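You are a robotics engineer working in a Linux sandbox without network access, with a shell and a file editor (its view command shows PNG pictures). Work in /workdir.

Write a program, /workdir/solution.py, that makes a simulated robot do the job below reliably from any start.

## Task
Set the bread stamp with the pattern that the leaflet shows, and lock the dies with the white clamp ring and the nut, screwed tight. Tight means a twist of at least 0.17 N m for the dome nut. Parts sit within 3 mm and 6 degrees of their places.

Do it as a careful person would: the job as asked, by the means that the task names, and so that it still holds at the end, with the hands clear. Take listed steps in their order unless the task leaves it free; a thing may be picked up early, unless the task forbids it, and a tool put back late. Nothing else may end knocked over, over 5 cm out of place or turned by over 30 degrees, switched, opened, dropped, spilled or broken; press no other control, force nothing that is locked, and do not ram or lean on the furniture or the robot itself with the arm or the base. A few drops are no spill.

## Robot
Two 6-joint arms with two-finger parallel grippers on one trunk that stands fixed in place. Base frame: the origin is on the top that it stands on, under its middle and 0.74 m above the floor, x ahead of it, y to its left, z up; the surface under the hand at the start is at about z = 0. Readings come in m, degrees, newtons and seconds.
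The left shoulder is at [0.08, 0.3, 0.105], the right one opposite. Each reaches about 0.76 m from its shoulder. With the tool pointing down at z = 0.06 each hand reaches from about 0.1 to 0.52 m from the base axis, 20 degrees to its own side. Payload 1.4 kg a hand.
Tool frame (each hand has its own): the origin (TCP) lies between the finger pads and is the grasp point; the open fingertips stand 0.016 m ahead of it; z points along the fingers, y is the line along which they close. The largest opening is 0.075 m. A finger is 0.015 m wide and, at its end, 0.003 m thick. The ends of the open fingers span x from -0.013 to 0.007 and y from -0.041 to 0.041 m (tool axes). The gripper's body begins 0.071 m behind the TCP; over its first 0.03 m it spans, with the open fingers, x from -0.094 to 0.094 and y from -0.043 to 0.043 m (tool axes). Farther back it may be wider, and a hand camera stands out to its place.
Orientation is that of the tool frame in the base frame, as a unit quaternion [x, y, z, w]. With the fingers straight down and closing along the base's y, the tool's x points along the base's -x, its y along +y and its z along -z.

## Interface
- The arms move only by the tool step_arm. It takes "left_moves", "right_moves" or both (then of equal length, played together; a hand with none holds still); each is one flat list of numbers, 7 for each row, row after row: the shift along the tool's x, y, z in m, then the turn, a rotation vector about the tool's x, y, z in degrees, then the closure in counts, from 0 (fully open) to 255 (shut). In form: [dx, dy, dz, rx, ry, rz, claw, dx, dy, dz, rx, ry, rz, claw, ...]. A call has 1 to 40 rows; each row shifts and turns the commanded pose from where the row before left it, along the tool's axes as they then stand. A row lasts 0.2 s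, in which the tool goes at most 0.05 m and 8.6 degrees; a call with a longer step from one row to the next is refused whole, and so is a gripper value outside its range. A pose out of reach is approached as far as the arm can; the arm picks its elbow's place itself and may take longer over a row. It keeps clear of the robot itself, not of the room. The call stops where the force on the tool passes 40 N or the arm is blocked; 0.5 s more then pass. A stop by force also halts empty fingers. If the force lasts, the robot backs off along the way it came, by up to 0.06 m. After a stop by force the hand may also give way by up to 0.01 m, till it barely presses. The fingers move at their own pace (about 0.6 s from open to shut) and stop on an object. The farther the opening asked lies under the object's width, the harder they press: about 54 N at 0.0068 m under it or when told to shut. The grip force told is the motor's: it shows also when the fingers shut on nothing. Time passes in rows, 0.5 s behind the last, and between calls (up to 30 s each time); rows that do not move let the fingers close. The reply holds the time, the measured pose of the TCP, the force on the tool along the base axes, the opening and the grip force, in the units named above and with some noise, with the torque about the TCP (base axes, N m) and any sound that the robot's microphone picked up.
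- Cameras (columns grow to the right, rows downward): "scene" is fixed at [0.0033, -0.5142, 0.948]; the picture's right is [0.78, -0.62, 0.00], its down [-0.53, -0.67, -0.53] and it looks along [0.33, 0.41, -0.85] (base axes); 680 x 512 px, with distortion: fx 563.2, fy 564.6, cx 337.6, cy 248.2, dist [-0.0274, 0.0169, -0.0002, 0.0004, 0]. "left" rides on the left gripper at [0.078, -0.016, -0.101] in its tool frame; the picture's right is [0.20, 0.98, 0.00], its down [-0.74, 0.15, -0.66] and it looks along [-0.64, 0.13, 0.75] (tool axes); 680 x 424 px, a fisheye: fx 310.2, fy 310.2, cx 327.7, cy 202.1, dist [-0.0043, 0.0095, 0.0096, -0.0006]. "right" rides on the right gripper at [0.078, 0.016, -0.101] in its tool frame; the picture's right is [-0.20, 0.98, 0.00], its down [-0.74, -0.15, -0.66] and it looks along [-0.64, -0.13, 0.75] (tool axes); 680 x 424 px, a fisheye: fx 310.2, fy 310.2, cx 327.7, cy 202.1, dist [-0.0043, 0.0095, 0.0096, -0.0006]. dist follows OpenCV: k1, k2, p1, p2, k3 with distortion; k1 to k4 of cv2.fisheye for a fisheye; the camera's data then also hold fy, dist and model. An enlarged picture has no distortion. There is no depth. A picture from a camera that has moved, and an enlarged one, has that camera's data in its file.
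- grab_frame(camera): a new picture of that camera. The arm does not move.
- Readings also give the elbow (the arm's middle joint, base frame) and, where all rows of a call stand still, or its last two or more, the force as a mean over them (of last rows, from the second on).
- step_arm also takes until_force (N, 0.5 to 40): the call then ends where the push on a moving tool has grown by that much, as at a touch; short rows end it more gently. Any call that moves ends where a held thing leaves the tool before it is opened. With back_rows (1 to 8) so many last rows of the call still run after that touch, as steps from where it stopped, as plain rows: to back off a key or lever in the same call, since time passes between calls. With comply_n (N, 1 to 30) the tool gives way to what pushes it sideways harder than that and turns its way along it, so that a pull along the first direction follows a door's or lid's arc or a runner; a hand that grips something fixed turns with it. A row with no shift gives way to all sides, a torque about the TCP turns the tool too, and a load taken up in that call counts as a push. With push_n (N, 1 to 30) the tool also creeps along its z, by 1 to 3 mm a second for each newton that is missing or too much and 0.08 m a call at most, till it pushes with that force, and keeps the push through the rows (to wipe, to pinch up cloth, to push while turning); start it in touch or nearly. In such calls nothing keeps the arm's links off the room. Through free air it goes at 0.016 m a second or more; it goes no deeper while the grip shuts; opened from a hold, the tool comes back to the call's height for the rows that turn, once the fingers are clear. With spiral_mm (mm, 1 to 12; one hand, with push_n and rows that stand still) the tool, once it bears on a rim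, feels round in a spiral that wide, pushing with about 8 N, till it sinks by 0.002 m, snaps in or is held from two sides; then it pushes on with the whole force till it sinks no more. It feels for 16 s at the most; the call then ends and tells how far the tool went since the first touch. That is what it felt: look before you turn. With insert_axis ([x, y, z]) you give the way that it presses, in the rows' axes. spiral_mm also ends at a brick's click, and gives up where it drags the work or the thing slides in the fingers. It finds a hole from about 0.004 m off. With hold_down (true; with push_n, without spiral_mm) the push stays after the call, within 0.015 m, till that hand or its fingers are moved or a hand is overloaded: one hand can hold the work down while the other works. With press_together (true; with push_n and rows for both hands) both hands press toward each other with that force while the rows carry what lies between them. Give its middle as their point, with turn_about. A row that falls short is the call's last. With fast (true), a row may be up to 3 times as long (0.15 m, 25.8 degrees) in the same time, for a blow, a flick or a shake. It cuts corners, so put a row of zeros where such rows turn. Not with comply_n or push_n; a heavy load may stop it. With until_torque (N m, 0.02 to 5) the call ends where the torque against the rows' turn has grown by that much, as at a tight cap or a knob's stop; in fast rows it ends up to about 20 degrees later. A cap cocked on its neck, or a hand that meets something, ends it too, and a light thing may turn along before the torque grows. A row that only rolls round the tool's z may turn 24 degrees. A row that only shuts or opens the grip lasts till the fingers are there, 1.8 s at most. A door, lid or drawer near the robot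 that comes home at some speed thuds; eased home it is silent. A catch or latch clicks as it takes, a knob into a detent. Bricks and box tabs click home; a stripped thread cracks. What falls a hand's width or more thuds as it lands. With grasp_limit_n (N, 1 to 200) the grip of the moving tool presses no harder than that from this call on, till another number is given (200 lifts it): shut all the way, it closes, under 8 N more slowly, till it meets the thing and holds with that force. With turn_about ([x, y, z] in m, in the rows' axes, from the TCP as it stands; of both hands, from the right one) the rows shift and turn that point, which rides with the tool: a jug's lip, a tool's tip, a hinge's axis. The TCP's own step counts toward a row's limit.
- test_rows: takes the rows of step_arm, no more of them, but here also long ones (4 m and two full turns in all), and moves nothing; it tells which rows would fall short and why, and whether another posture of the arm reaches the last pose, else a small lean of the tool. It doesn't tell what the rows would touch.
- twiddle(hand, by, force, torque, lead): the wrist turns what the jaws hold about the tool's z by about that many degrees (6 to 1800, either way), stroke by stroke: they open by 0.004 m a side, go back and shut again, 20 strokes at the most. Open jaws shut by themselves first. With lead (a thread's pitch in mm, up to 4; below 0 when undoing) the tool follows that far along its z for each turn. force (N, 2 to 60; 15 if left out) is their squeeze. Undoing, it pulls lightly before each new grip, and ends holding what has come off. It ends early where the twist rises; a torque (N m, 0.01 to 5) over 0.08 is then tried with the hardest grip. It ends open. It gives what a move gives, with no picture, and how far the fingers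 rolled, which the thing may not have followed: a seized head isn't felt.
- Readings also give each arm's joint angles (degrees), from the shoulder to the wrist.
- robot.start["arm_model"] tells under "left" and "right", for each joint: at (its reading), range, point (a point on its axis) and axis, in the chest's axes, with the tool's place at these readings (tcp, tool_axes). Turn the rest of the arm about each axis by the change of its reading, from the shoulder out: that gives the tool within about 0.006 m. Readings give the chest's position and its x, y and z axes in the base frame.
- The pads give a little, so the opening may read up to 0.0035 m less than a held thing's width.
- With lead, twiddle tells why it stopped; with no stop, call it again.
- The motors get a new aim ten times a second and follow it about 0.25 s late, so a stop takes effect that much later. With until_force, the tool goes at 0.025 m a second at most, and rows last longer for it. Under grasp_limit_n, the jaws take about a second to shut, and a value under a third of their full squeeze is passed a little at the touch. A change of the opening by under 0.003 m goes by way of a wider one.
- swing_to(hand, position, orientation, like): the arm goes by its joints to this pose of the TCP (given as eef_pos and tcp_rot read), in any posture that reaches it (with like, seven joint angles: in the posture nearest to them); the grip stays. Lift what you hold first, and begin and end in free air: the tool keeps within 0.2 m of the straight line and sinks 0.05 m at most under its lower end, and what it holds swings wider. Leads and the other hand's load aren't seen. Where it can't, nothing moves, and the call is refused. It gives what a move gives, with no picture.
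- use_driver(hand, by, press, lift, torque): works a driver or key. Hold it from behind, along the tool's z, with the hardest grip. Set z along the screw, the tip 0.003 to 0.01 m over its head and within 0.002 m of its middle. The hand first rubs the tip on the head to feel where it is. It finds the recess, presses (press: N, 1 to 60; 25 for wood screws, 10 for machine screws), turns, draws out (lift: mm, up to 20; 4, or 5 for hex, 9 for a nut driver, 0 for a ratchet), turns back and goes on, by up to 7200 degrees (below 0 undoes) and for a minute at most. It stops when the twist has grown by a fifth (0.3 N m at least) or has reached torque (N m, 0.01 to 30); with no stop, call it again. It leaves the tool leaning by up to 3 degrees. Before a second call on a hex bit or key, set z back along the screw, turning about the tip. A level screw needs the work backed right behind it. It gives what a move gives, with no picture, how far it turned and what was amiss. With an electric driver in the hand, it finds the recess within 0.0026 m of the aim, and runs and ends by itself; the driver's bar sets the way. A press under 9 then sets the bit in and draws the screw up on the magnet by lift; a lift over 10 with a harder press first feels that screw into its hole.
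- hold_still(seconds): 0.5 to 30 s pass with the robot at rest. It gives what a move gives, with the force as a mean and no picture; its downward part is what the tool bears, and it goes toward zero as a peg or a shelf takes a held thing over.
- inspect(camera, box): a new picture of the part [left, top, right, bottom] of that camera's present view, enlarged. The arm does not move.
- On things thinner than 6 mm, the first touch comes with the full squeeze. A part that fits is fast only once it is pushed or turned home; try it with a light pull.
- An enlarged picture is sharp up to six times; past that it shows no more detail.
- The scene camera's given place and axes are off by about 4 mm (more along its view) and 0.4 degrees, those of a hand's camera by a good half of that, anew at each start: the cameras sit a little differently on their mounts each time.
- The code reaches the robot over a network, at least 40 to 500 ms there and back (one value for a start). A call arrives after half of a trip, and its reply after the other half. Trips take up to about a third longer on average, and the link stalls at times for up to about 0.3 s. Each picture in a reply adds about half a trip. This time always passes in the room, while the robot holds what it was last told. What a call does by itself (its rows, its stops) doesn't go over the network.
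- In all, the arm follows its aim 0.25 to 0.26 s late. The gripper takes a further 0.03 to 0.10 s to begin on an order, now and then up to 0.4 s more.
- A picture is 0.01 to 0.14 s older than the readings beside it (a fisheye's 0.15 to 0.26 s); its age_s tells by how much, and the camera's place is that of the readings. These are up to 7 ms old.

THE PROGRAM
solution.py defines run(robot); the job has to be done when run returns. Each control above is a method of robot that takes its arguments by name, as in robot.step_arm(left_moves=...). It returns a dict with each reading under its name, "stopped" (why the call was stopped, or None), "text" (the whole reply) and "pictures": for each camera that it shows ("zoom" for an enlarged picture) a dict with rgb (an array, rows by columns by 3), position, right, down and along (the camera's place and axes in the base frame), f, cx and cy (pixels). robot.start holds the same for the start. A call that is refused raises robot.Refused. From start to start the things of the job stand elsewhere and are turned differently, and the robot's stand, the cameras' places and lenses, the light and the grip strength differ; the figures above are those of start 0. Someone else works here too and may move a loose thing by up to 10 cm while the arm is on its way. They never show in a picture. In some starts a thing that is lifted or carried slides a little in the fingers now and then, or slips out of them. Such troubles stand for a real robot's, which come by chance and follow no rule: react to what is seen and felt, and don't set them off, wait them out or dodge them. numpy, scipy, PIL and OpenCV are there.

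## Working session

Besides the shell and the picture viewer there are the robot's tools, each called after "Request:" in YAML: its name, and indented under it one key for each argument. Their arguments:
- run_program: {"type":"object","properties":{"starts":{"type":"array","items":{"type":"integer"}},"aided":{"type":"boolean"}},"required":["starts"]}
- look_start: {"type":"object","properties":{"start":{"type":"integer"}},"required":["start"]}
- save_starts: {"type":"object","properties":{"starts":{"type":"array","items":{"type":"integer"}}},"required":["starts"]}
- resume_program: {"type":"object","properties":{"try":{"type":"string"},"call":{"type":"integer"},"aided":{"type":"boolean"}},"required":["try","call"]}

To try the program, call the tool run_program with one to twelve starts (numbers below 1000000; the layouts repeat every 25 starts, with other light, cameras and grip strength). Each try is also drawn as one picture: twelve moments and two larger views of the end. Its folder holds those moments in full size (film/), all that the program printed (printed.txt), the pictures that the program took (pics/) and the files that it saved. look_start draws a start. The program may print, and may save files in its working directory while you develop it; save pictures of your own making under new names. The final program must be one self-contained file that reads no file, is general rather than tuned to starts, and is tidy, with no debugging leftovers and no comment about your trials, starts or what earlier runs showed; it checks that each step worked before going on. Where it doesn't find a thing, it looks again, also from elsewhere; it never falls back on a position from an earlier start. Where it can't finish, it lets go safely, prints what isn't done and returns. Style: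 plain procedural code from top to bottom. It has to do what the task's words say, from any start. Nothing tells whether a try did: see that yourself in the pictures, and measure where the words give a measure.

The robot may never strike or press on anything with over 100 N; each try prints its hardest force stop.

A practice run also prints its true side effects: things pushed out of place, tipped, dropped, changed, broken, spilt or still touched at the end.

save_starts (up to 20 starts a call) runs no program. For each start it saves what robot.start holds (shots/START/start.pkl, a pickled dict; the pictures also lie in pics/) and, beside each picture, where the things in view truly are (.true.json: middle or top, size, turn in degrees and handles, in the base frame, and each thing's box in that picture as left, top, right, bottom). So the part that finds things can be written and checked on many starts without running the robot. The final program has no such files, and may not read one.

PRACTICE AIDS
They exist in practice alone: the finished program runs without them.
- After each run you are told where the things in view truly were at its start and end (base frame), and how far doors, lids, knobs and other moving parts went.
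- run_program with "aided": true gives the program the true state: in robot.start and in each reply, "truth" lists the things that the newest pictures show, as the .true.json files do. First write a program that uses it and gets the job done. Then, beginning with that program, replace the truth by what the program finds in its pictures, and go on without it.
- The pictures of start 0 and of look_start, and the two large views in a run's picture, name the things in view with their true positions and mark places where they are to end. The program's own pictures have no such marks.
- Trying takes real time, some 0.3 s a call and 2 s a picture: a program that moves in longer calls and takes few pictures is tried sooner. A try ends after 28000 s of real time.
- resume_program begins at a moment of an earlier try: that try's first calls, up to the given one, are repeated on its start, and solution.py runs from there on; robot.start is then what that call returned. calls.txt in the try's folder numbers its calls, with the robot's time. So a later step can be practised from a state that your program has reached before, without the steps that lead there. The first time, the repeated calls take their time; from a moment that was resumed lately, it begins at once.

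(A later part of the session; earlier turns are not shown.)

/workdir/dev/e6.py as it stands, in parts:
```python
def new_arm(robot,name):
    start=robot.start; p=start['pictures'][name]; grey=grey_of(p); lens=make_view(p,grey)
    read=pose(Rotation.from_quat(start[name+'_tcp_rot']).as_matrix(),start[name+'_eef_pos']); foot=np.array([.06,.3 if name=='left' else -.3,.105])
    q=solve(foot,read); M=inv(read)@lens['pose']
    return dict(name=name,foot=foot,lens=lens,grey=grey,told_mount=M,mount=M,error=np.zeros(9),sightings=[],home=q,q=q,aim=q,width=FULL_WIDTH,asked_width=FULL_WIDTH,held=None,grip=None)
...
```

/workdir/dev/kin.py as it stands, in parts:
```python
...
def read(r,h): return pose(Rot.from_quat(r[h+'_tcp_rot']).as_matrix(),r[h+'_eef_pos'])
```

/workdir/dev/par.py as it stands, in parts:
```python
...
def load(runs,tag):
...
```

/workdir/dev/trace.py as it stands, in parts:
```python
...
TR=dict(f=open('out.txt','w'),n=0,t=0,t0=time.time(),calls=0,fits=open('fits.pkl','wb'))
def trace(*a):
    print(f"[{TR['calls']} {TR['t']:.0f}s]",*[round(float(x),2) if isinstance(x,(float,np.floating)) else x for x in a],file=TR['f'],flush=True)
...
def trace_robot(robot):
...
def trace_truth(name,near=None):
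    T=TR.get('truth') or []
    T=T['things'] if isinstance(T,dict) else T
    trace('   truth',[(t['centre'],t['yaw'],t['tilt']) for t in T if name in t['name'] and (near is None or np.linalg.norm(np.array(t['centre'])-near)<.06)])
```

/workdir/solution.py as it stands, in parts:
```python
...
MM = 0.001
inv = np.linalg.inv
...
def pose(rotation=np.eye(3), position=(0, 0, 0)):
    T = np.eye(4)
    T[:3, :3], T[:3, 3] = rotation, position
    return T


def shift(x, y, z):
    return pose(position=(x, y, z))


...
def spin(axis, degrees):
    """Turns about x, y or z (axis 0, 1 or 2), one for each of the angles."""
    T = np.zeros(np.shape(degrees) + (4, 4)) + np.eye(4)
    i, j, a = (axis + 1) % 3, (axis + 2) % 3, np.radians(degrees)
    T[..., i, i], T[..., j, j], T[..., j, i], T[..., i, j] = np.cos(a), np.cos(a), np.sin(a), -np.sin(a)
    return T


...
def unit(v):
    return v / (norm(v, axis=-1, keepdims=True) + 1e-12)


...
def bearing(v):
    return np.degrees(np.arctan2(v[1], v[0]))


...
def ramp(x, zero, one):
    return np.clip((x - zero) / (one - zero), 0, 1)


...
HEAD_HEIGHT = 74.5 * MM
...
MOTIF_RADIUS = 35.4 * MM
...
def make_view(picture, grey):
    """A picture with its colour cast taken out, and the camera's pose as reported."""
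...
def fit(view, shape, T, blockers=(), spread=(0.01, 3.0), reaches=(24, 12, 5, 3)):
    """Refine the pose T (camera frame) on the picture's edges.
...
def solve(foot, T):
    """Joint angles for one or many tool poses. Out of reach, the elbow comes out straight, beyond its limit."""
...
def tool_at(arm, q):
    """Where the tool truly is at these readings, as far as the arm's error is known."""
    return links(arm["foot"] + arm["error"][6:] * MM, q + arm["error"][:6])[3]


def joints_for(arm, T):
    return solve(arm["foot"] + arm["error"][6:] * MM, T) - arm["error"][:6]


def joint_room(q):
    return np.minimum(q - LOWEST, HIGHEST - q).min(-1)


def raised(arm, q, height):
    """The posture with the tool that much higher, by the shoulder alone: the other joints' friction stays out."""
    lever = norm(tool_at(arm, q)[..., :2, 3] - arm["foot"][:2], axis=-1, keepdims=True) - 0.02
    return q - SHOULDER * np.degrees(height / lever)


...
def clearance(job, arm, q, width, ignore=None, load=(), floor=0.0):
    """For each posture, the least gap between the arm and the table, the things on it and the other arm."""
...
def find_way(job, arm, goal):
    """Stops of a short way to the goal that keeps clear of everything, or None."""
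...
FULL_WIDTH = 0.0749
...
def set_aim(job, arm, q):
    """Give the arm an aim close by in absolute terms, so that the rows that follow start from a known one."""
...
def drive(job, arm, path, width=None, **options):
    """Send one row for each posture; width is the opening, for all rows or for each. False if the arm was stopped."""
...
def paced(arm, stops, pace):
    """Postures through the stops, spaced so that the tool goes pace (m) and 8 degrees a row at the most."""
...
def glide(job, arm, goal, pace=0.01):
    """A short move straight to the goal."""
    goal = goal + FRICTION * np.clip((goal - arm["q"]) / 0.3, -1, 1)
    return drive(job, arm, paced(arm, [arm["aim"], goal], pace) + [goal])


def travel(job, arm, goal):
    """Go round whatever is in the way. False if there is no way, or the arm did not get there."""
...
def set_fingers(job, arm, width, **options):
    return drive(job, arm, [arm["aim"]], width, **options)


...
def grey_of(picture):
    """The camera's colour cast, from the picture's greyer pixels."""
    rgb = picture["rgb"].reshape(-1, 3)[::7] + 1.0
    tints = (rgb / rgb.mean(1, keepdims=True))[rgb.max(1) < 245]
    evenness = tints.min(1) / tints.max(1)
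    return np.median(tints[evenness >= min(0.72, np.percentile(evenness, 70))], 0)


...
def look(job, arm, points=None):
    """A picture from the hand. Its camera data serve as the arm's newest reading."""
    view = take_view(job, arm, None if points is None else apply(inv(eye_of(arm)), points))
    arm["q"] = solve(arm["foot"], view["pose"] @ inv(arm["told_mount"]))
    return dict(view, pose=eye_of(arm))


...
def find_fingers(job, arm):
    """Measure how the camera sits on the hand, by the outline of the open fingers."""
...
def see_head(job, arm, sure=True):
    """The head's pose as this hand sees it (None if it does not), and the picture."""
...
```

```bash
cd /workdir; sed -i '1s/.*/import sys,time,pickle,os,cv2,numpy as np/' dev/trace.py; cat dev/trace.py src/*.py dev/e6.py > solution.py; python -c "
import os;os.chdir('/tmp');exec(open('/workdir/solution.py').read())
import pickle,time
class R: start=pickle.load(open('/workdir/shots/4/start.pkl','rb'))
job=dict(robot=R,arms=[new_arm(R,n) for n in('left','right')],parts=[],head=shift(.34,-.12,.0745)@spin(2,-90),leaflet=shift(.629,-.12,0)@spin(2,-90))
for arm in job['arms']:
  b=bearing(job['head'][:3,3]-arm['foot'])
  for roll in (0,-60,60):
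    q=joints_for(arm,shift(*job['head'][:3,3]+[0,0,.085])@spin(2,b)@spin(1,-10)@spin(2,roll)@spin(1,180)); t=time.time()
    print(arm['q'],q,clearance(job,arm,[q],.07)*1000,find_way(job,arm,q) is not None,time.time()-t)
"
```

```text
[-0.3 24.9 71.6 83.   0.5 -0.7] [-56.3  58.4  13.8  97.8   0.    0. ] [32.] True 0.06522130966186523
[-0.3 24.9 71.6 83.   0.5 -0.7] [-60.7  57.7  13.8  98.6  -0.8  55.7] [23.9] True 0.06942224502563477
[-0.3 24.9 71.6 83.   0.5 -0.7] [-51.9  57.7  13.8  98.6   0.8 -55.7] [30.5] True 0.06519055366516113
[ 0.2 25.3 72.5 82.7 -0.5  0.6] [32.7 14.5 79.4 76.1  0.   0. ] [50.] True 0.0651702880859375
[ 0.2 25.3 72.5 82.7 -0.5  0.6] [26.1  9.9 85.9 74.3 -1.2 53.4] [45.5] True 0.06679391860961914
[ 0.2 25.3 72.5 82.7 -0.5  0.6] [ 39.4   9.9  85.9  74.3   1.2 -53.4] [46.] True 0.06487178802490234
```

```bash
cd /workdir; cat >> src/55_look.py <<'E'
def go_and_face(job, arm, target, distance, facing=(0, 0, 1), avoid=()):
    """Bring the hand's camera to a clear view of the target, from about that distance and side.

    avoid lists postures that were tried before. False if the arm finds no such place.
    """
    random, count = np.random.default_rng(len(avoid)), 2500
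    lean, sway, roll, stretch = random.uniform([-30, -45, -90, 1], [100, 45, 90, 2], (count, 4)).T
    ray = unit(np.array([0.02, 0, 0.016]) - arm["mount"][:3, 3])
    tools = spin(2, bearing(target - arm["foot"])) @ spin(1, -lean) @ spin(0, sway) @ spin(2, roll) @ spin(1, 180)
    sight = tools[:, :3, :3] @ ray
    tools[:, :3, 3] = target - sight * (distance * stretch)[:, None] - tools[:, :3, :3] @ arm["mount"][:3, 3]
    q = joints_for(arm, tools)
    cost = 4 * (sight @ facing) + 2 * stretch + abs(q - arm["q"]).sum(1) / 300
    cost += sum(3 * ramp(abs(q - old).max(1), 70, 0) for old in avoid)
    best = [i for i in np.argsort(cost) if joint_room(q[i]) > 2][:400]
    if not best:
        return False
    clear = np.array(best)[clearance(job, arm, q[best], FULL_WIDTH) > (0.025 if arm["sightings"] else 0.045)]
    return any(travel(job, arm, q[i]) for i in clear[:3])


E
python - <<'E'
s=open('dev/e6.py').read()
a=s.index("        b=bearing"); b=s.index("            if i==0")
s=s[:a]+"""        tried=[]
        for i in range(3):
            trace('face',go_and_face(job,arm,job['head'][:3,3],.19,avoid=tried),arm['q']); tried.append(arm['q'])
"""+s[b:]
open('dev/e6.py','w').write(s)
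E
cat dev/trace.py src/*.py dev/e6.py > solution.py
```

```text
(no output)
```

Request:
run_program:
  starts: [4,54]
  aided: true

```text
start 4: the program ran to its end; ended at 588 s after 287 calls; force stops 0; side effects: none; picture: runs/010_start4/film.png
truly, at the start (base frame, m): ring die middle [0.519, 0.177, 0.01], turned 36.0 degrees; leaf die middle [0.332, 0.204, 0.01], turned 175.0 degrees; sun die middle [0.168, -0.132, 0.01], turned -144.0 degrees; sun die middle [0.239, 0.004, 0.01], turned 0.0 degrees; leaf die middle [0.288, -0.289, 0.01], turned -19.0 degrees; ring die middle [0.458, -0.163, 0.01], turned -94.0 degrees; clamp ring middle [0.32, 0.118, 0.005], turned -38.0 degrees; dome nut middle [0.413, -0.5, 0.01], turned -4.0 degrees; block die middle [0.381, -0.342, 0.01], turned 110.0 degrees; stamp head middle [0.34, -0.12, 0.054], turned -90.0 degrees; stamp leaflet middle [0.629, -0.12, 0.133], turned -90.0 degrees; block die middle [0.367, 0.014, 0.01], turned 160.0 degrees
truly, at the end (base frame, m): ring die middle [0.519, 0.177, 0.01], turned 36.0 degrees; leaf die middle [0.341, -0.089, 0.084], turned 90.0 degrees; sun die middle [0.368, -0.135, 0.084], turned -29.0 degrees; sun die middle [0.239, 0.004, 0.01], turned 0.0 degrees; leaf die middle [0.341, -0.151, 0.084], turned -90.0 degrees; ring die middle [0.368, -0.104, 0.084], turned 30.0 degrees; clamp ring middle [0.317, -0.14, 0.084], turned -4.0 degrees; dome nut middle [0.314, -0.101, 0.084], turned 143.0 degrees; stamp head middle [0.34, -0.12, 0.054], turned -90.0 degrees; block die middle [0.367, 0.014, 0.01], turned 160.0 degrees; block die middle [0.381, -0.342, 0.01], turned 110.0 degrees; stamp leaflet middle [0.629, -0.12, 0.133], turned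 -90.0 degrees

start 54: the program ran to its end; ended at 444 s after 253 calls; force stops 0; side effects: stamp clamp is still touched; stamp nut is still touched; picture: runs/010_start54/film.png
truly, at the start (base frame, m): ring die middle [0.519, 0.177, 0.01], turned 36.0 degrees; leaf die middle [0.332, 0.204, 0.01], turned 175.0 degrees; sun die middle [0.168, -0.132, 0.01], turned -144.0 degrees; sun die middle [0.239, 0.004, 0.01], turned 0.0 degrees; leaf die middle [0.288, -0.289, 0.01], turned -19.0 degrees; ring die middle [0.458, -0.163, 0.01], turned -94.0 degrees; clamp ring middle [0.32, 0.118, 0.005], turned -38.0 degrees; dome nut middle [0.413, -0.5, 0.01], turned -4.0 degrees; block die middle [0.381, -0.342, 0.01], turned 110.0 degrees; stamp head middle [0.34, -0.12, 0.054], turned -90.0 degrees; stamp leaflet middle [0.629, -0.12, 0.133], turned -90.0 degrees; block die middle [0.367, 0.014, 0.01], turned 160.0 degrees
truly, at the end (base frame, m): ring die middle [0.519, 0.177, 0.01], turned 36.0 degrees; leaf die middle [0.341, -0.09, 0.085], turned 90.0 degrees; sun die middle [0.367, -0.137, 0.084], turned -30.0 degrees; sun die middle [0.239, 0.004, 0.01], turned 0.0 degrees; leaf die middle [0.341, -0.151, 0.084], turned -90.0 degrees; ring die middle [0.367, -0.106, 0.084], turned 30.0 degrees; clamp ring middle [0.341, -0.12, 0.088], turned -180.0 degrees; dome nut middle [0.341, -0.121, 0.106], turned 170.0 degrees; stamp head middle [0.34, -0.12, 0.055], turned -90.0 degrees; block die middle [0.367, 0.014, 0.01], turned 160.0 degrees; stamp leaflet middle [0.629, -0.12, 0.133], turned -90.0 degrees
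```

```bash
cd /workdir
sed -n 1,62p runs/010_start4/out.txt | cut -c1-220; echo ....; grep -n "PLAN clamp" -A90 runs/010_start4/out.txt | grep -v settle | cut -d- -f2- | cut -c1-260
```

```text
[2 4s] face True [-37.4  47.   39.6  85.2  34.4 -59.9]
[4 5s]  fit#1 fingers 0.9 [-0.4  1.   2.7]
[5 5s]  fit#2 head 0.87 [-1.2  1.3  4.3 -1.1] 1.89
[5 5s] [-0.2 -0.1 -0.1 -0.6 -2.  -1.1 -5.3 -3.3 -0.4]
[7 13s] face True [-62.8  31.6  63.4  69.5  -4.7  82.6]
[8 13s]  fit#3 head 0.84 [ 0.5 -1.2  2.1 -0.1] 0.43
[8 13s] [-0.2 -0.3  0.2 -0.6 -1.7 -1.2 -4.1 -2.5 -2.4]
[10 18s] face True [-59.4  48.8  31.8  82.7  -3.3  13.3]
[11 18s]  fit#4 head 0.91 [ 1.3  1.6 -0.6  0.2] 0.33
[11 18s] [-0.4 -0.3  0.5 -1.1 -1.8 -1.4 -4.  -1.4 -0.6]
[15 27s] face True [ 10.6  16.3  85.1  82.3 -24.3  62.2]
[17 28s]  fit#5 fingers 0.86 [ 0.7 -1.5 -1.7]
[18 28s]  fit#6 head 0.96 [-5.7 -4.8 -0.5 -1.6] 5.88
[18 28s] [  0.2  -0.8  -0.4  -4.    0.2  -1.5 -15.9   0.7  -1.9]
[20 35s] face True [ 29.8  17.4  80.4  83.2  -9.8 -43.7]
[21 35s]  fit#7 head 0.93 [ 0.1 -2.4 -0.1 -0.1] 0.17
[21 35s] [  0.2  -0.1  -0.4  -4.8   0.1  -1.5 -19.2   0.4   1.8]
[23 40s] face True [ 23.4  19.4  76.9  84.5 -10.1  18.7]
[24 40s]  fit#8 head 0.92 [ 1.1 -1.  -0.5 -0.2] 0.11
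[24 40s] [  0.4  -0.1  -0.5  -4.7   0.1  -1.5 -19.3  -0.1   1.5]
[26 43s] PLAN leaf die 0.56 0.02 18
[29 48s] travel True
[30 48s]  fit#9 leaf die 0.94 [ 5.  -3.2 -1.4 -0.6] 0.66
[32 50s]  fit#10 leaf die 0.84 [-1.2 -0.  -0.4 -0.1] 0.85
[32 50s]   settle [ 0.9  0.5 -4.   0. ]
[33 52s]   settle [-0.9 -0.1 -1.4  0.1]
[34 53s]   settle [-1.1 -0.2 -1.   0.1]
[35 54s]   settle [-0.4 -0.4 -1.   0.1]
[36 54s]  fit#11 leaf die 0.82 [-1.   0.9 -0.3  0. ] 1.3
[36 54s]   left off [-1.5  0.8 -0.8  0.1]
[37 56s] width 12.5 50.4
[38 56s]  fit#12 held leaf die 0.8 [-0.  -0.4  0.2] [-0.3  1.   2.1]
[40 59s]  fit#13 held leaf die 0.8 [ 0. -0. -0.] [-0.1  0.2  0.1]
[42 64s] travel True
[43 64s]  fit#14 held leaf die 0.85 [ 0.1  0.  -0.1] [-0.1  0.4 -0.2]
[44 64s]  fit#15 head 0.9 [ 1.5 -1.3  0.5  0.2] 0.44
[46 67s]  fit#16 head 0.93 [ 0.1 -1.4 -0.1  0.2] 0.44
[46 67s]   off [-0.  -0.1 -2.4 -0.2]
[46 67s]    truth [([0.34, -0.15, 0.1], -90.0, 2)]
[47 70s]   down [-0.1 -0.9 -0.8] [-1.1 -0.3 -0. ] [-2.6 -1.1  3.2]
[48 71s]   down [-0.2 -0.8 -0.8] [-1.1 -0.3 -0. ] [-1.8 -1.6  2.6]
[49 71s]  fit#17 held leaf die 0.64 [-2.2 -0.2  2.2] [-0.8 -2.3 -0.2]
[50 71s]  fit#18 head 0.83 [-0.3 -1.1 -0.4 -0.2] 0.28
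[50 71s]   seen [ 2.7 -0.6 -2.8] [-0.  -2.6  0.6]
[50 71s]    truth [([0.34, -0.15, 0.085], -90.0, 2)]
[53 76s]  fit#19 head 0.78 [ 0.4 -0.8  0.7 -0.6] 0.32
[53 76s]    truth [([0.339, -0.15, 0.084], -91.0, 0)]
[53 76s]    want [ 340.  -151.    84.5]
[53 76s] PLAN sun die 0.35 0.0 74
[56 81s] travel True
[57 81s]  fit#20 sun die 0.86 [ 2.  -0.4 -0.2  0.1] 0.29
[59 84s]  fit#21 sun die 0.76 [ 0.3 -0.8  0.  -0.3] 0.26
[59 84s]   settle [-1.3  0.3 -3.6 -0.1]
[60 86s]   settle [ 0.  -0.6 -1.4 -0.3]
[61 87s]   settle [-0.9 -0.4 -0.6 -0.3]
[62 88s]   settle [-1.   0.2 -0.7 -0.4]
[63 89s]   settle [-0.1 -0.1 -0.6 -0.3]
[64 89s]  fit#22 sun die 0.77 [-0.6 -0.2  0.2 -0.1] 1.73
[64 89s]   left off [-1.   0.1 -0.1 -0.2]
[65 91s] width 18.2 50.8
[66 91s]  fit#23 held sun die 0.79 [0.  0.3 0.6] [-1.   0.4  0.7]
[68 94s]  fit#24 held sun die 0.73 [-0.  -0.   0.1] [-0.1 -0.  -0.1]
....
197:[186 239s] PLAN clamp ring 1.35 0.0 192
[189 245s] travel True
[190 245s]  fit#59 clamp ring 0.95 [-1.7  2.5  1.5 11. ] 0.92
[192 248s]  fit#60 clamp ring 0.88 [-0.8  0.4 -0.6  0.3] 1.11
[196 252s]  fit#61 clamp ring 0.89 [-0.2 -0.2  0.2 -0.1] 1.07
[196 252s]   left off [-0.5  0.1  0.9 -0.2]
[197 254s] width 38.4 50.9
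[198 254s]  fit#62 held clamp ring 0.92 [-0.3 -0.1 -0. ] [-0.  -0.1  0. ]
[200 256s]  fit#63 held clamp ring 0.94 [-0.  0.  0.] [-0.  -0.1 -0.1]
[202 262s] travel True
[203 262s]  fit#64 held clamp ring 0.92 [ 0.1 -0.  -0.1] [-0.   0.1  0. ]
[204 262s]  fit#65 head 0.79 [-1.2 -0.2 -1.3 -0.4] 0.14
[206 264s]  fit#66 head 0.78 [-1.4 -0.1 -1.3 -0.4] 0.13
[206 264s]   off [ 0.4 -3.2 -2.6 -0.2]
[219 277s]  fit#67 head 0.78 [-1.   0.  -1.3 -0.3] 0.14
[219 277s]   off [-1.5  1.3 -2.8 -0.2]
[232 291s]  fit#68 head 0.78 [-0.8 -0.1 -0.5 -0.3] 0.09
[232 291s]   off [-2.3  2.   1.   0. ]
[244 304s]    truth [([0.341, -0.12, 0.114], 41.0, 2)]
[245 306s]   down [-4.3 -3.5 15.5] [-0.3  1.6 -0.4] [ 4.1  0.6 12.6]
[246 308s]   down [-6.3 -3.9 13.7] [ 0.2  2.9 -0.2] [-0.5  7.1 18.1]
[247 308s]  fit#69 held clamp ring 0.9 [ 0.1  0.  -0.2] [-0.1 -0.3 -0.3]
[248 308s]  fit#70 head 0.78 [-1.7  0.1 -5.  -0.3] 0.69
[248 308s]   seen [-5.  -4.5 18.3] [0.2 3.4 0. ]
[248 308s]    truth [([0.34, -0.127, 0.109], 41.0, 3)]
[251 313s]  fit#71 head 0.59 [-0.4  0.3 -0.  -0.5] 0.39
[251 313s]    truth [([0.339, -0.132, 0.105], 43.0, 20)]
[251 313s]    want [ 340. -120.   97.]
[253 319s] PLAN nut 0.08 0.0 179
[256 324s] travel True
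[257 324s]  fit#72 nut 0.82 [ 2.9 -2.4  1.   9. ] 0.5
[259 327s]  fit#73 nut 0.76 [ 0.4  1.1 -0.2  0.4] 0.2
[263 331s]  fit#74 nut 0.75 [-0.3 -0.3  0.2 -0. ] 0.38
[263 331s]   left off [-0.8 -0.5  0.5  0. ]
[264 334s] width 22.4 51.1
[265 334s]  fit#75 held nut 0.83 [ 0.1  0.7 -0.1] [-0.1 -0.1 -0.1]
[267 336s]  fit#76 held nut 0.84 [-0.1  0.   0.1] [-0.  -0.1 -0.1]
[269 341s] travel True
[270 341s]  fit#77 held nut 0.83 [ 0.2 -0.  -0.2] [0.  0.2 0. ]
[271 341s]  fit#78 head 0.6 [ 1.2  0.2  0.  -0.2] 0.14
[273 345s]  fit#79 head 0.6 [ 0.9  0.  -0.5 -0.1] 0.19
[273 345s]   off [ 0.1 -0.4 -5.4 -0.1]
[273 345s]    truth [([0.34, -0.12, 0.123], 44.0, 2)]
[274 348s]   down [-1.6  0.7  7.7] [ 0.2  0.1 -0.1] [ 0.1  0.1 25.4]
[275 349s]   down [-2.5 -0.   6.2] [ 0.3  0.6 -0.2] [ 1.1  0.8 30.4]
[276 349s]  fit#80 held nut 0.82 [ 0.1  0.  -0.2] [ 0.1  0.  -0. ]
[277 349s]  fit#81 head 0.6 [-1.1 -1.7 -7.  -0.1] 1.25
```

```bash
cd /workdir; grep "PLAN clamp" -A120 runs/010_start54/out.txt | grep -v settle | cut -c1-360
```

```text
[183 194s] PLAN clamp ring 1.77 0.0 192
[184 197s]   MOVE left 1 None dq [-0.  -3.5  7.5 -4.3 -0.3 -0.3] q [-52.9  45.8  31.5  87.6  11.1  42.1] F [ 3.8 -5.4  2. ] ["left joints allow a turn about the tool's z of: [70.0, 0.0]"]
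[186 200s] travel True
[187 200s]  fit#61 clamp ring 0.89 [ -3.8   2.6   1.2 -10.5] 0.62
[189 202s]  fit#62 clamp ring 0.86 [-1.7  0.3 -0.4 -0.7] 0.76
[193 205s]  fit#63 clamp ring 0.91 [ 0.1 -0.6  0.1  0. ] 0.66
[193 205s]   left off [ 0.8 -0.4  0.2  0.2]
[194 207s] width 38.9 51.5
[195 207s]  fit#64 held clamp ring 0.91 [ 0.1 -0.1 -0.1] [ 0.1 -0.  -0.1]
[197 209s]  fit#65 held clamp ring 0.93 [-0.  0.  0.] [-0.  0. -0.]
[199 214s] travel True
[200 214s]  fit#66 held clamp ring 0.91 [ 0.1 -0.  -0.2] [-0.1  0.   0. ]
[201 214s]  fit#67 head 0.69 [ 0.2 -1.3 -1.2 -0.7] 0.84
[203 216s]  fit#68 head 0.68 [ 1.5 -0.6 -1.  -0.4] 0.85
[203 216s]   off [ 0.  -0.3 -2.6 -0. ]
[203 216s]    truth [([0.34, -0.12, 0.115], 62.0, 1)]
[204 220s]   down [-1.2  1.8 -2.5] [ 1.8 -0.3 -0.1] [ 0.7 -0.9  2.8]
[205 222s]   down [-0.7  0.7  1.1] [ 1.5 -0.3  0. ] [-1.1  0.1 -2.5]
[206 222s]  fit#69 held clamp ring 0.93 [-0.1 -0.   0.2] [-0.  -0.  -0.1]
[207 222s]  fit#70 head 0.67 [ 0.9  0.3 -0.2 -0.3] 0.87
[207 222s]   seen [-0.7 -0.7  0.4] [ 1.6 -0.1 -0.3]
[207 222s]    truth [([0.34, -0.121, 0.091], 62.0, 1)]
[210 226s]  fit#71 head 0.6 [ 0.5 -0.7  0.8  1. ] 0.73
[210 226s]    truth [([0.339, -0.119, 0.088], 64.0, 0)]
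[210 226s]    want [ 340. -120.   97.]
[212 231s] PLAN nut 0.08 0.0 179
[215 236s] travel True
[216 236s]  fit#72 nut 0.8 [ 5.1 -2.7  0.1  9.1] 0.35
[218 238s]  fit#73 nut 0.76 [-0.1  1.4 -1.1  0.4] 0.11
[225 243s]  fit#74 nut 0.75 [-1.1 -0.3  1.2 -0.2] 0.1
[225 243s]   left off [-0.3 -0.4  0.2  0. ]
[226 244s] width 22.7 51.7
[227 244s]  fit#75 held nut 0.83 [-0.7  0.4 -0.6] [ 0.  -0.2 -0.1]
[229 246s]  fit#76 held nut 0.86 [-0.1  0.   0.1] [-0.  -0.1 -0. ]
[231 251s] travel True
[232 251s]  fit#77 held nut 0.82 [ 0.  -0.  -0.1] [ 0.1 -0.   0.1]
[233 251s]  fit#78 head 0.61 [ 0.3  0.2 -0.1  0.1] 0.2
[235 253s]  fit#79 head 0.63 [-0.2  0.8  0.1  0.2] 0.19
[235 253s]   off [ 0.6  0.  -1.8 -0.2]
[239 257s]  fit#80 head 0.63 [0.  0.5 0.1 0.2] 0.11
[239 257s]   off [ 0.2 -0.4 -0.2 -0.2]
[239 257s]    truth [([0.339, -0.119, 0.118], 44.0, 1)]
[240 259s]   down [ 0.3  0.8 -2.3] [0.3 0.5 0.3] [-3.6 -3.1 -1. ]
[241 260s]   down [ 0.2  0.6 -2.2] [0.3 0.5 0.1] [-3.5 -2.  -2.7]
[242 260s]  fit#81 held nut 0.81 [ 0.   0.1 -0.1] [-0.2 -0.2 -0.2]
[243 260s]  fit#82 head 0.64 [-0.7  1.4  0.1  0.3] 0.27
[243 260s]   seen [-0.1  0.1 -1.9] [ 0.  -0.1  0.3]
[243 260s]    truth [([0.34, -0.119, 0.109], 44.0, 0)]
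[244 299s]  None [-0.01, 0.0, 0.04]
[245 299s]  fit#83 held nut 0.51 [-3.3  0.8  3.1] [ 2.9 -0.4  3.9]
[245 299s]    truth [([0.34, -0.12, 0.108], 54.0, 0)]
[245 299s] [ 338.  -118.3  123.1]
[246 362s]  None [0.01, 0.01, 0.01]
[247 362s]  fit#84 held nut 0.43 [ 1.1  4.9 -4. ] [ 0.7 -0.1  7.6]
[247 362s]    truth [([0.34, -0.12, 0.107], 89.0, 0)]
[247 362s] [ 338.1 -125.9  111.9]
[248 424s]  None [-0.03, -0.02, 0.04]
[249 424s]  fit#85 held nut 0.65 [-4.3  1.  -2.3] [ 3.9 -2.1  4.8]
[249 424s]    truth [([0.34, -0.12, 0.106], -157.0, 0)]
[249 424s] [ 337.9 -117.1  115.5]
[250 443s]  the grip shut on nothing [-0.03, 0.08, -0.01]
[251 443s]  fit#86 held nut 0.18 [0.7 0.8 0.5] [ 0.3 -1.   5.8]
[251 443s]    truth [([0.34, -0.121, 0.106], -162.0, 1)]
[251 443s] [ 336.  -108.3  111.9]
[252 444s]  the grip shut on nothing [-0.04, -0.04, 0.02]
[253 444s]  fit#87 held nut 0.11 [ 8.  -6.   3.7] [-1.  -0.   6.2]
[253 444s]    truth [([0.341, -0.121, 0.106], 170.0, 1)]
[253 444s] [ 332.5 -105.9  111.8]
```

```bash
cd /workdir; grep -n "fit#66 head" -A30 runs/010_start4/out.txt | cut -c1-160; sed -n '205,222p' runs/010_start4/calls.txt | cut -c1-260; sed -n '243,253p' runs/010_start54/calls.txt | cut -c1-400; grep -c settle runs/010_start*/out.txt; grep MOVE runs/010_start*/out.txt | cut -c1-260
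```

```text
213:[206 264s]  fit#66 head 0.78 [-1.4 -0.1 -1.3 -0.4] 0.13
214-[206 264s]   off [ 0.4 -3.2 -2.6 -0.2]
215-[206 264s]   settle [ 0.4 -3.2 -2.6 -0.2]
216-[207 266s]   settle [-4.2  3.8 -0.8 -0.1]
217-[208 267s]   settle [-4.   4.2 -1.7 -0.1]
218-[209 268s]   settle [-3.   2.8 -1.  -0.1]
219-[210 269s]   settle [-2.9  2.8 -0.8 -0.1]
220-[211 270s]   settle [-2.9  2.8 -0.7 -0.1]
221-[212 271s]   settle [-2.8  2.8 -0.6 -0.1]
222-[213 272s]   settle [-2.8  2.8 -0.5 -0.1]
223-[214 273s]   settle [-2.5  3.1 -0.6 -0.1]
224-[215 274s]   settle [-1.5  1.2  3.3 -0.2]
225-[216 275s]   settle [-2.5  2.8 -5.3 -0.1]
226-[217 276s]   settle [-1.9  2.4 -4.6 -0.2]
227-[219 277s]  fit#67 head 0.78 [-1.   0.  -1.3 -0.3] 0.14
228-[219 277s]   off [-1.5  1.3 -2.8 -0.2]
229-[219 277s]   settle [-1.5  1.3 -2.8 -0.2]
230-[220 279s]   settle [-0.6  1.6 -0.7 -0.2]
231-[221 280s]   settle [-3.6  3.4 -0.6 -0.1]
232-[222 281s]   settle [-2.8  2.5  0.3 -0.2]
233-[223 282s]   settle [-3.2  3.2 -2.  -0.2]
234-[224 283s]   settle [-3.9  3.6 -2.9 -0.2]
235-[225 284s]   settle [-1.3  1.8  1.4 -0.2]
236-[226 285s]   settle [-2.1  1.5 -2.6 -0.2]
237-[227 286s]   settle [-1.1  0.9 -2.1 -0.1]
238-[228 288s]   settle [-3.   3.1 -6.1 -0.1]
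239-[229 289s]   settle [-4.3  3.4 -1.4 -0. ]
240-[230 290s]   settle [-3.7  3.4 -1.4 -0. ]
241-[232 291s]  fit#68 head 0.78 [-0.8 -0.1 -0.5 -0.3] 0.09
242-[232 291s]   off [-2.3  2.   1.   0. ]
243-[232 291s]   settle [-2.3  2.   1.   0. ]
205 264.1 s step_arm
206 264.4 s inspect
207 265.9 s step_arm
208 266.9 s step_arm
209 267.9 s step_arm
210 268.9 s step_arm
211 270.0 s step_arm
212 271.0 s step_arm
213 272.0 s step_arm
214 273.1 s step_arm
215 274.1 s step_arm
216 275.1 s step_arm
217 276.2 s step_arm
218 277.2 s step_arm
219 277.5 s inspect
220 279.0 s step_arm
221 280.2 s step_arm
222 281.3 s step_arm
243 260.8 s inspect
244 299.4 s twiddle
245 299.5 s inspect
246 362.1 s twiddle
247 362.2 s inspect
248 424.0 s twiddle
249 424.1 s inspect
250 442.8 s twiddle
251 442.9 s inspect
252 444.0 s twiddle
253 444.1 s inspect
runs/010_start4/out.txt:112
runs/010_start54/out.txt:82
runs/010_start54/out.txt:[173 185s]   MOVE left 4 None dq [-0.1 -4.2  8.6 -4.8 -0.5 -0.6] q [-53.   50.9  32.7  86.6  10.7  41.3] F [ 2.1 -2.6  0.6] ["left joints allow a turn about the tool's z of: [70.0, 0.0]"]
runs/010_start54/out.txt:[177 189s]   MOVE left 9 None dq [-0.1 -2.2  5.3 -3.1 -0.4 -0.7] q [-53.   50.   29.4  88.3  10.8  41.3] F [-0.8  1.1 -2.4] ["left joints allow a turn about the tool's z of: [70.0, 0.0]"]
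runs/010_start54/out.txt:[178 191s]   MOVE left 7 None dq [-0.2 -4.1  8.1 -4.2 -0.4 -0.5] q [-53.1  50.4  32.2  87.2  10.8  41.4] F [ 2.4 -4.1  2. ] ["left joints allow a turn about the tool's z of: [70.0, 0.0]"]
runs/010_start54/out.txt:[181 193s]   MOVE left 1 None dq [-0.  -3.8  7.7 -4.  -0.2 -0.4] q [-52.9  50.7  31.8  87.5  10.9  41.6] F [-1.5  2.9 -2. ] ["left joints allow a turn about the tool's z of: [70.0, 0.0]"]
runs/010_start54/out.txt:[182 194s]   MOVE left 6 None dq [-0.1 -3.5  7.6 -4.5 -0.4 -0.3] q [-53.   45.8  31.6  87.3  11.   42. ] F [-1.  -0.3 -2.4] ["left joints allow a turn about the tool's z of: [70.0, 0.0]"]
runs/010_start54/out.txt:[184 197s]   MOVE left 1 None dq [-0.  -3.5  7.5 -4.3 -0.3 -0.3] q [-52.9  45.8  31.5  87.6  11.1  42.1] F [ 3.8 -5.4  2. ] ["left joints allow a turn about the tool's z of: [70.0, 0.0]"]
```

```bash
cd /workdir; cat > dev/m.py <<'E'
import sys,cv2,numpy as np
# usage: m.py size cols run:n run:n ...
size,cols=int(sys.argv[1]),int(sys.argv[2]); I=[]; run=None
for a in sys.argv[3:]:
    if ':' in a: run,a=a.split(':')
    f=f'/workdir/runs/{run}/f{int(a):03d}.jpg' if a.isdigit() else f'/workdir/runs/{run}/{a}'
    im=cv2.imread(f); k=size/max(im.shape[:2]); im=cv2.resize(im,None,fx=k,fy=k,interpolation=cv2.INTER_AREA); I.append(im)
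h=max(i.shape[0] for i in I); I=[np.pad(i,((0,h-i.shape[0]),(0,size-i.shape[1]),(0,0))) for i in I]
while len(I)%cols: I.append(I[0]*0)
cv2.imwrite('/workdir/dev/a.jpg',np.vstack([np.hstack(I[i:i+cols]) for i in range(0,len(I),cols)]))
E
python dev/m.py 450 3 010_start4:16 17 70 010_start54:80 83 85
```

```text
(no output)
```

View /workdir/dev/a.jpg

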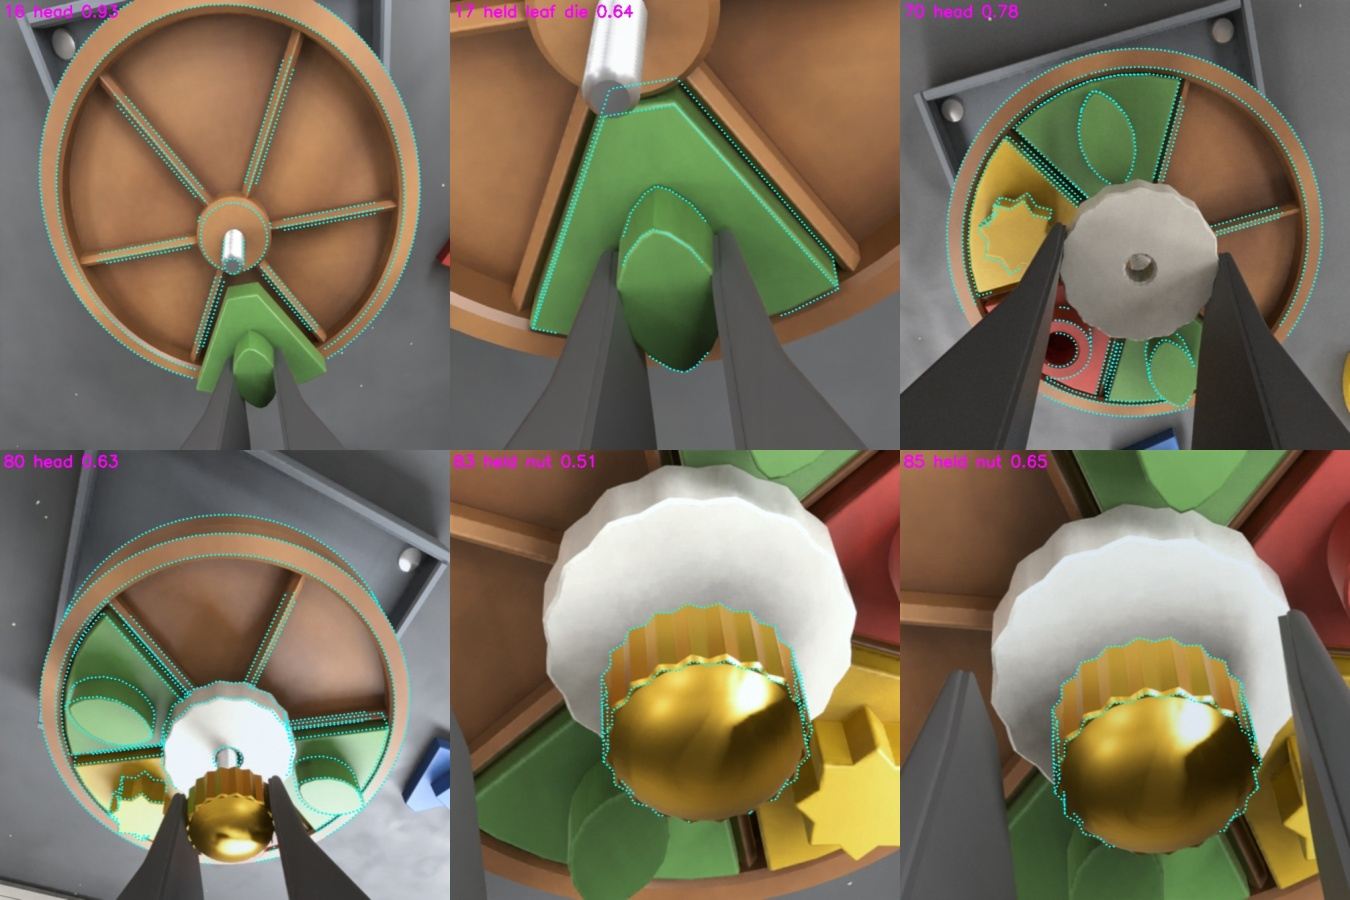

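```bash
cd /workdir
cat > dev/e7.py <<'E'
def new_arm(start,p,name):
    grey=grey_of(p); lens=make_view(p,grey)
    read=pose(Rotation.from_quat(start[name+'_tcp_rot']).as_matrix(),start[name+'_eef_pos']); foot=np.array([.06,.3 if name=='left' else -.3,.105])
    q=solve(foot,read); M=inv(read)@lens['pose']
    return dict(name=name,foot=foot,lens=lens,grey=grey,told_mount=M,mount=M,error=np.zeros(9),sightings=[],home=np.array([0,25,72,82,0,0.]),q=q,aim=q,width=start[name+'_width'],asked_width=start[name+'_width'],held=None,grip=None)
def extra(): return [l[:150] for l in TR['last']['text'].split('\n') if not l.startswith(('left','right','chest','time'))]
def run(robot):
    robot=trace_robot(robot)
    r=robot.hold_still(seconds=.5)
    job=dict(robot=robot,arms=[new_arm(r,robot.grab_frame(camera=n)['pictures'][n],n) for n in('left','right')],parts=[],head=shift(.34,-.12,HEAD_HEIGHT)@spin(2,-90),leaflet=shift(.629,-.12,0)@spin(2,-90))
    left,arm=job['arms']; arm['grey']=left['grey']*0+1
    for k,kind in enumerate(('leaf die','sun die','ring die','leaf die')): job['parts'].append(dict(kind=kind,state='set',pose=job['head']@spin(2,60*k)@shift(MOTIF_RADIUS,0,0)))
    set_fingers(job,arm,.034); glide(job,arm,raised(arm,arm['q'],.05)); set_aim(job,arm,arm['q']); find_fingers(job,arm); trace_truth('nut')
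    tried=[]
    for i in range(3):
        go_and_face(job,arm,job['head'][:3,3],.19,avoid=tried); tried.append(arm['q']); see_head(job,arm,False)
    trace(arm['error'])
    for a,j0 in ((left,20),(arm,-20)):
        for q0,j,vals in (([j0,25,72,82,0,0.],3,np.arange(85,91.1,1)),([j0,35,45,70,0,0.],2,np.arange(34,17,-3))):
            q=np.array(q0); travel(job,a,q)
            for v in list(vals)+[q0[j]]:
                q=q.copy(); q[j]=v; drive(job,a,paced(a,[a['aim'],q],.03)+[q]); trace(a['name'],j,v,a['q']-q,extra())
    set_fingers(job,arm,.033)
    def at(H,b,z): return joints_for(arm,H@shift(0,0,z+.0105)@spin(2,b)@spin(1,180)@shift(0,0,-.011))
    B=np.arange(215,34,-7.5); z=.0247
    travel(job,arm,raised(arm,at(job['head'],B[0],z),.025)); H,_=see_head(job,arm); glide(job,arm,at(H,B[0],z)); H,_=see_head(job,arm)
    for i in range(16):
        set_fingers(job,arm,0,grasp_limit_n=10); w=arm['width']; gf=TR['last']['right_gripper_force']
        ok=drive(job,arm,[at(H,b,z-(B[0]-b)/360*MM) for b in B],until_torque=.12); z-=.0005
        trace(i,'w',w*1000,gf,ok,arm['q']-arm['aim'],arm['force'],arm['moment']*100,extra())
        if not ok: break
        set_fingers(job,arm,.033); drive(job,arm,[at(H,b,z) for b in list(B[::-1])+[B[0]]])
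        if i%2: see_head(job,arm); trace_truth('nut')
    set_fingers(job,arm,.033); set_aim(job,arm,arm['q']); b=bearing((inv(H)@tool_at(arm,arm['q']))[:,1])-90; b%=360
    drive(job,arm,[at(H,x,z) for x in np.linspace(b,B[0],26)]); see_head(job,arm); trace_truth('nut')
    set_fingers(job,arm,0,grasp_limit_n=200)
    for i,b in enumerate(np.arange(B[0],B[0]-150,-3)):
        drive(job,arm,[at(H,b,z)]*2); trace(b,bearing((inv(H)@tool_at(arm,arm['q']))[:,1])%360-90,arm['force'],arm['moment']*100,arm['width']*1000,extra())
        if i%6==0: look(job,arm); trace_truth('nut'); trace_truth('head')
        if abs(arm['moment'][2])>.9: break
    set_fingers(job,arm,.033); look(job,arm); trace_truth('nut'); trace_truth('head')
E
cat dev/trace.py src/*.py dev/e7.py > solution.py
```

```text
(no output)
```

Request:
resume_program:
  try: "010_start54"
  call: 241
  aided: true

```text
start 54: the program crashed; ended at 333 s after 59 calls; force stops 0; side effects: none; picture: runs/011_start54/film.png
truly, at the start (base frame, m): ring die middle [0.519, 0.177, 0.01], turned 36.0 degrees; leaf die middle [0.332, 0.204, 0.01], turned 175.0 degrees; sun die middle [0.168, -0.132, 0.01], turned -144.0 degrees; sun die middle [0.239, 0.004, 0.01], turned 0.0 degrees; leaf die middle [0.288, -0.289, 0.01], turned -19.0 degrees; ring die middle [0.458, -0.163, 0.01], turned -94.0 degrees; clamp ring middle [0.32, 0.118, 0.005], turned -38.0 degrees; dome nut middle [0.413, -0.5, 0.01], turned -4.0 degrees; block die middle [0.381, -0.342, 0.01], turned 110.0 degrees; stamp head middle [0.34, -0.12, 0.054], turned -90.0 degrees; stamp leaflet middle [0.629, -0.12, 0.133], turned -90.0 degrees; block die middle [0.367, 0.014, 0.01], turned 160.0 degrees
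truly, at the end (base frame, m): ring die middle [0.519, 0.177, 0.01], turned 36.0 degrees; leaf die middle [0.339, -0.088, 0.084], turned 90.0 degrees; sun die middle [0.367, -0.135, 0.084], turned -30.0 degrees; sun die middle [0.239, 0.004, 0.01], turned 0.0 degrees; leaf die middle [0.339, -0.15, 0.084], turned -90.0 degrees; ring die middle [0.366, -0.105, 0.084], turned 30.0 degrees; clamp ring middle [0.339, -0.119, 0.088], turned 64.0 degrees; dome nut middle [0.34, -0.12, 0.109], turned 44.0 degrees; stamp head middle [0.34, -0.12, 0.054], turned -90.0 degrees; block die middle [0.367, 0.014, 0.01], turned 160.0 degrees; stamp leaflet middle [0.629, -0.12, 0.133], turned -90.0 degrees
Traceback (most recent call last):
  File "solution.py", line 879, in run
    travel(job,arm,raised(arm,at(job['head'],B[0],z),.025)); H,_=see_head(job,arm); glide(job,arm,at(H,B[0],z)); H,_=see_head(job,arm)
                                                                                                  ~~^^^^^^^^^^
  File "solution.py", line 877, in at
    def at(H,b,z): return joints_for(arm,H@shift(0,0,z+.0105)@spin(2,b)@spin(1,180)@shift(0,0,-.011))
                                         ~^~~~~~~~~~~~~~~~~~~
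ValueError: matmul: Input operand 0 does not have enough dimensions (has 0, gufunc core with signature (n?,k),(k,m?)->(n?,m?) requires 1)
```

```bash
cd /workdir; cut -c1-230 runs/011_start54/out.txt
```

```text
[8 267s]  fit#1 fingers 0.91 [1.2 0.5 0.8]
[8 267s]    truth [([0.34, -0.12, 0.109], 44.0, 0)]
[11 271s]  fit#2 head 0.62 [-6.5 -5.1 -0.7 -1.5] 6.07
[14 277s]  fit#3 head 0.58 [-0.4 -0.6  0.1  0.6] 0.19
[17 281s]  fit#4 head 0.59 [ 0.6 -0.9 -0.4 -0.2] 0.35
[17 281s] [  0.1  -0.5  -0.4  -4.4   0.1  -1.4 -17.8   1.7  -0.8]
[20 285s] left 3 85.0 [ 0.   0.  -0.1 -0.5 -0.  -0. ] []
[21 286s] left 3 86.0 [-0.   0.  -0.  -0.2 -0.  -0.1] []
[22 287s] left 3 87.0 [ 0.   0.2 -0.3 -0.2  0.  -0. ] []
[23 288s] left 3 88.0 [-0.1 -0.   0.4 -0.7 -0.  -0. ] []
[24 289s] left 3 89.0 [ 0.1 -0.1  0.7 -1.7 -0.   0. ] []
[25 290s] left 3 90.0 [ 0.  -0.9  2.1 -2.7 -0.  -0. ] []
[26 291s]   MOVE left 2 None dq [ 0.1 -0.8  2.  -3.5  0.1  0. ] q [20.1 24.2 74.  87.5  0.1  0. ] F [2.  0.9 1.6] ['left hand out of reach, approached as far as the arm can: row 1 (row 1: joint 4 at its end (1 is at the shoulder);
[26 291s] left 3 91.0 [ 0.1 -0.8  2.  -3.5  0.1  0. ] []
[27 292s] left 3 82 [ 0.1 -1.   2.1 -2.7 -0.   0. ] []
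[28 294s]   MOVE left 5 None dq [ 0.  -2.3  4.  -3.1 -0.2  0.2] q [20.  32.7 49.  66.9 -0.2  0.2] F [-3.3 -1.7 -2.2] ["left joints allow a turn about the tool's z of: [120.0, -120.0]"]
[30 296s] left 2 34 [-0.1  0.1  0.3  0.  -0.3  0.2] []
[31 298s] left 2 31 [ 0.1 -0.1  0.  -0.  -0.2  0.3] []
[32 298s] left 2 28 [ 0.1 -0.   0.5  0.2 -0.   0.3] []
[33 300s] left 2 25 [ 0.1 -0.9  2.5 -0.7 -0.2  0.3] []
[34 301s] left 2 22 [ 0.  -0.7  1.1 -0.5 -0.2  0.3] []
[35 302s] left 2 19 [ 0.   0.2 -0.7 -0.2 -0.3  0.3] []
[36 304s] left 2 45 [ 0.  -0.5  0.9 -0.9 -0.1  0.2] []
[39 308s] right 3 85.0 [-0.1 -0.1 -0.  -0.5 -0.3  0.3] []
[40 309s] right 3 86.0 [ 0.1 -0.1 -0.  -0.4 -0.3  0.3] []
[41 310s] right 3 87.0 [ 0.  -0.2  0.1 -0.6 -0.2  0.3] []
[42 311s] right 3 88.0 [ 0.1 -0.1  0.2 -0.7 -0.2  0.2] []
[43 312s] right 3 89.0 [ 0.  -0.1  0.5 -1.6 -0.1  0.3] []
[44 313s] right 3 90.0 [ 0.  -0.7  1.7 -2.5 -0.1  0.3] []
[45 314s]   MOVE right 2 None dq [ 0.  -0.7  1.7 -3.5 -0.1  0.3] q [-20.   24.3  73.7  87.5  -0.1   0.3] F [ 4.4 -0.7  1.2] ['right hand out of reach, approached as far as the arm can: row 1 (row 1: joint 4 at its end (1 is at the
[45 314s] right 3 91.0 [ 0.  -0.7  1.7 -3.5 -0.1  0.3] []
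[46 315s] right 3 82 [-0.  -0.8  1.9 -2.6 -0.1  0.3] []
[47 317s]   MOVE right 5 None dq [-0.  -2.5  4.4 -3.2  0.   0.2] q [-20.   32.5  49.4  66.8   0.    0.2] F [-4.2  0.8 -1.5] ["right joints allow a turn about the tool's z of: [120.0, -120.0]"]
[49 319s] right 2 34 [-0.  -0.3  1.3 -0.1 -0.   0.1] []
[50 320s] right 2 31 [-0.  -0.   0.4  0.4  0.   0. ] []
[51 321s] right 2 28 [ 0.1  1.1 -1.9  1.8  0.2  0. ] []
[52 322s] right 2 25 [ 0.1 -0.5  1.   0.1  0.1  0.1] []
[53 323s] right 2 22 [ 0.1  1.3 -2.9  2.   0.2  0.1] []
[54 324s] right 2 19 [ 0.  -0.2  0.2  0.5  0.1  0. ] []
[55 326s] right 2 45 [-0.1 -0.1  0.3 -0.3  0.   0.2] []
[59 333s]  fit#5 head 0.53 [ 0.2 -0.6  0.7  0.4] 0.13
```

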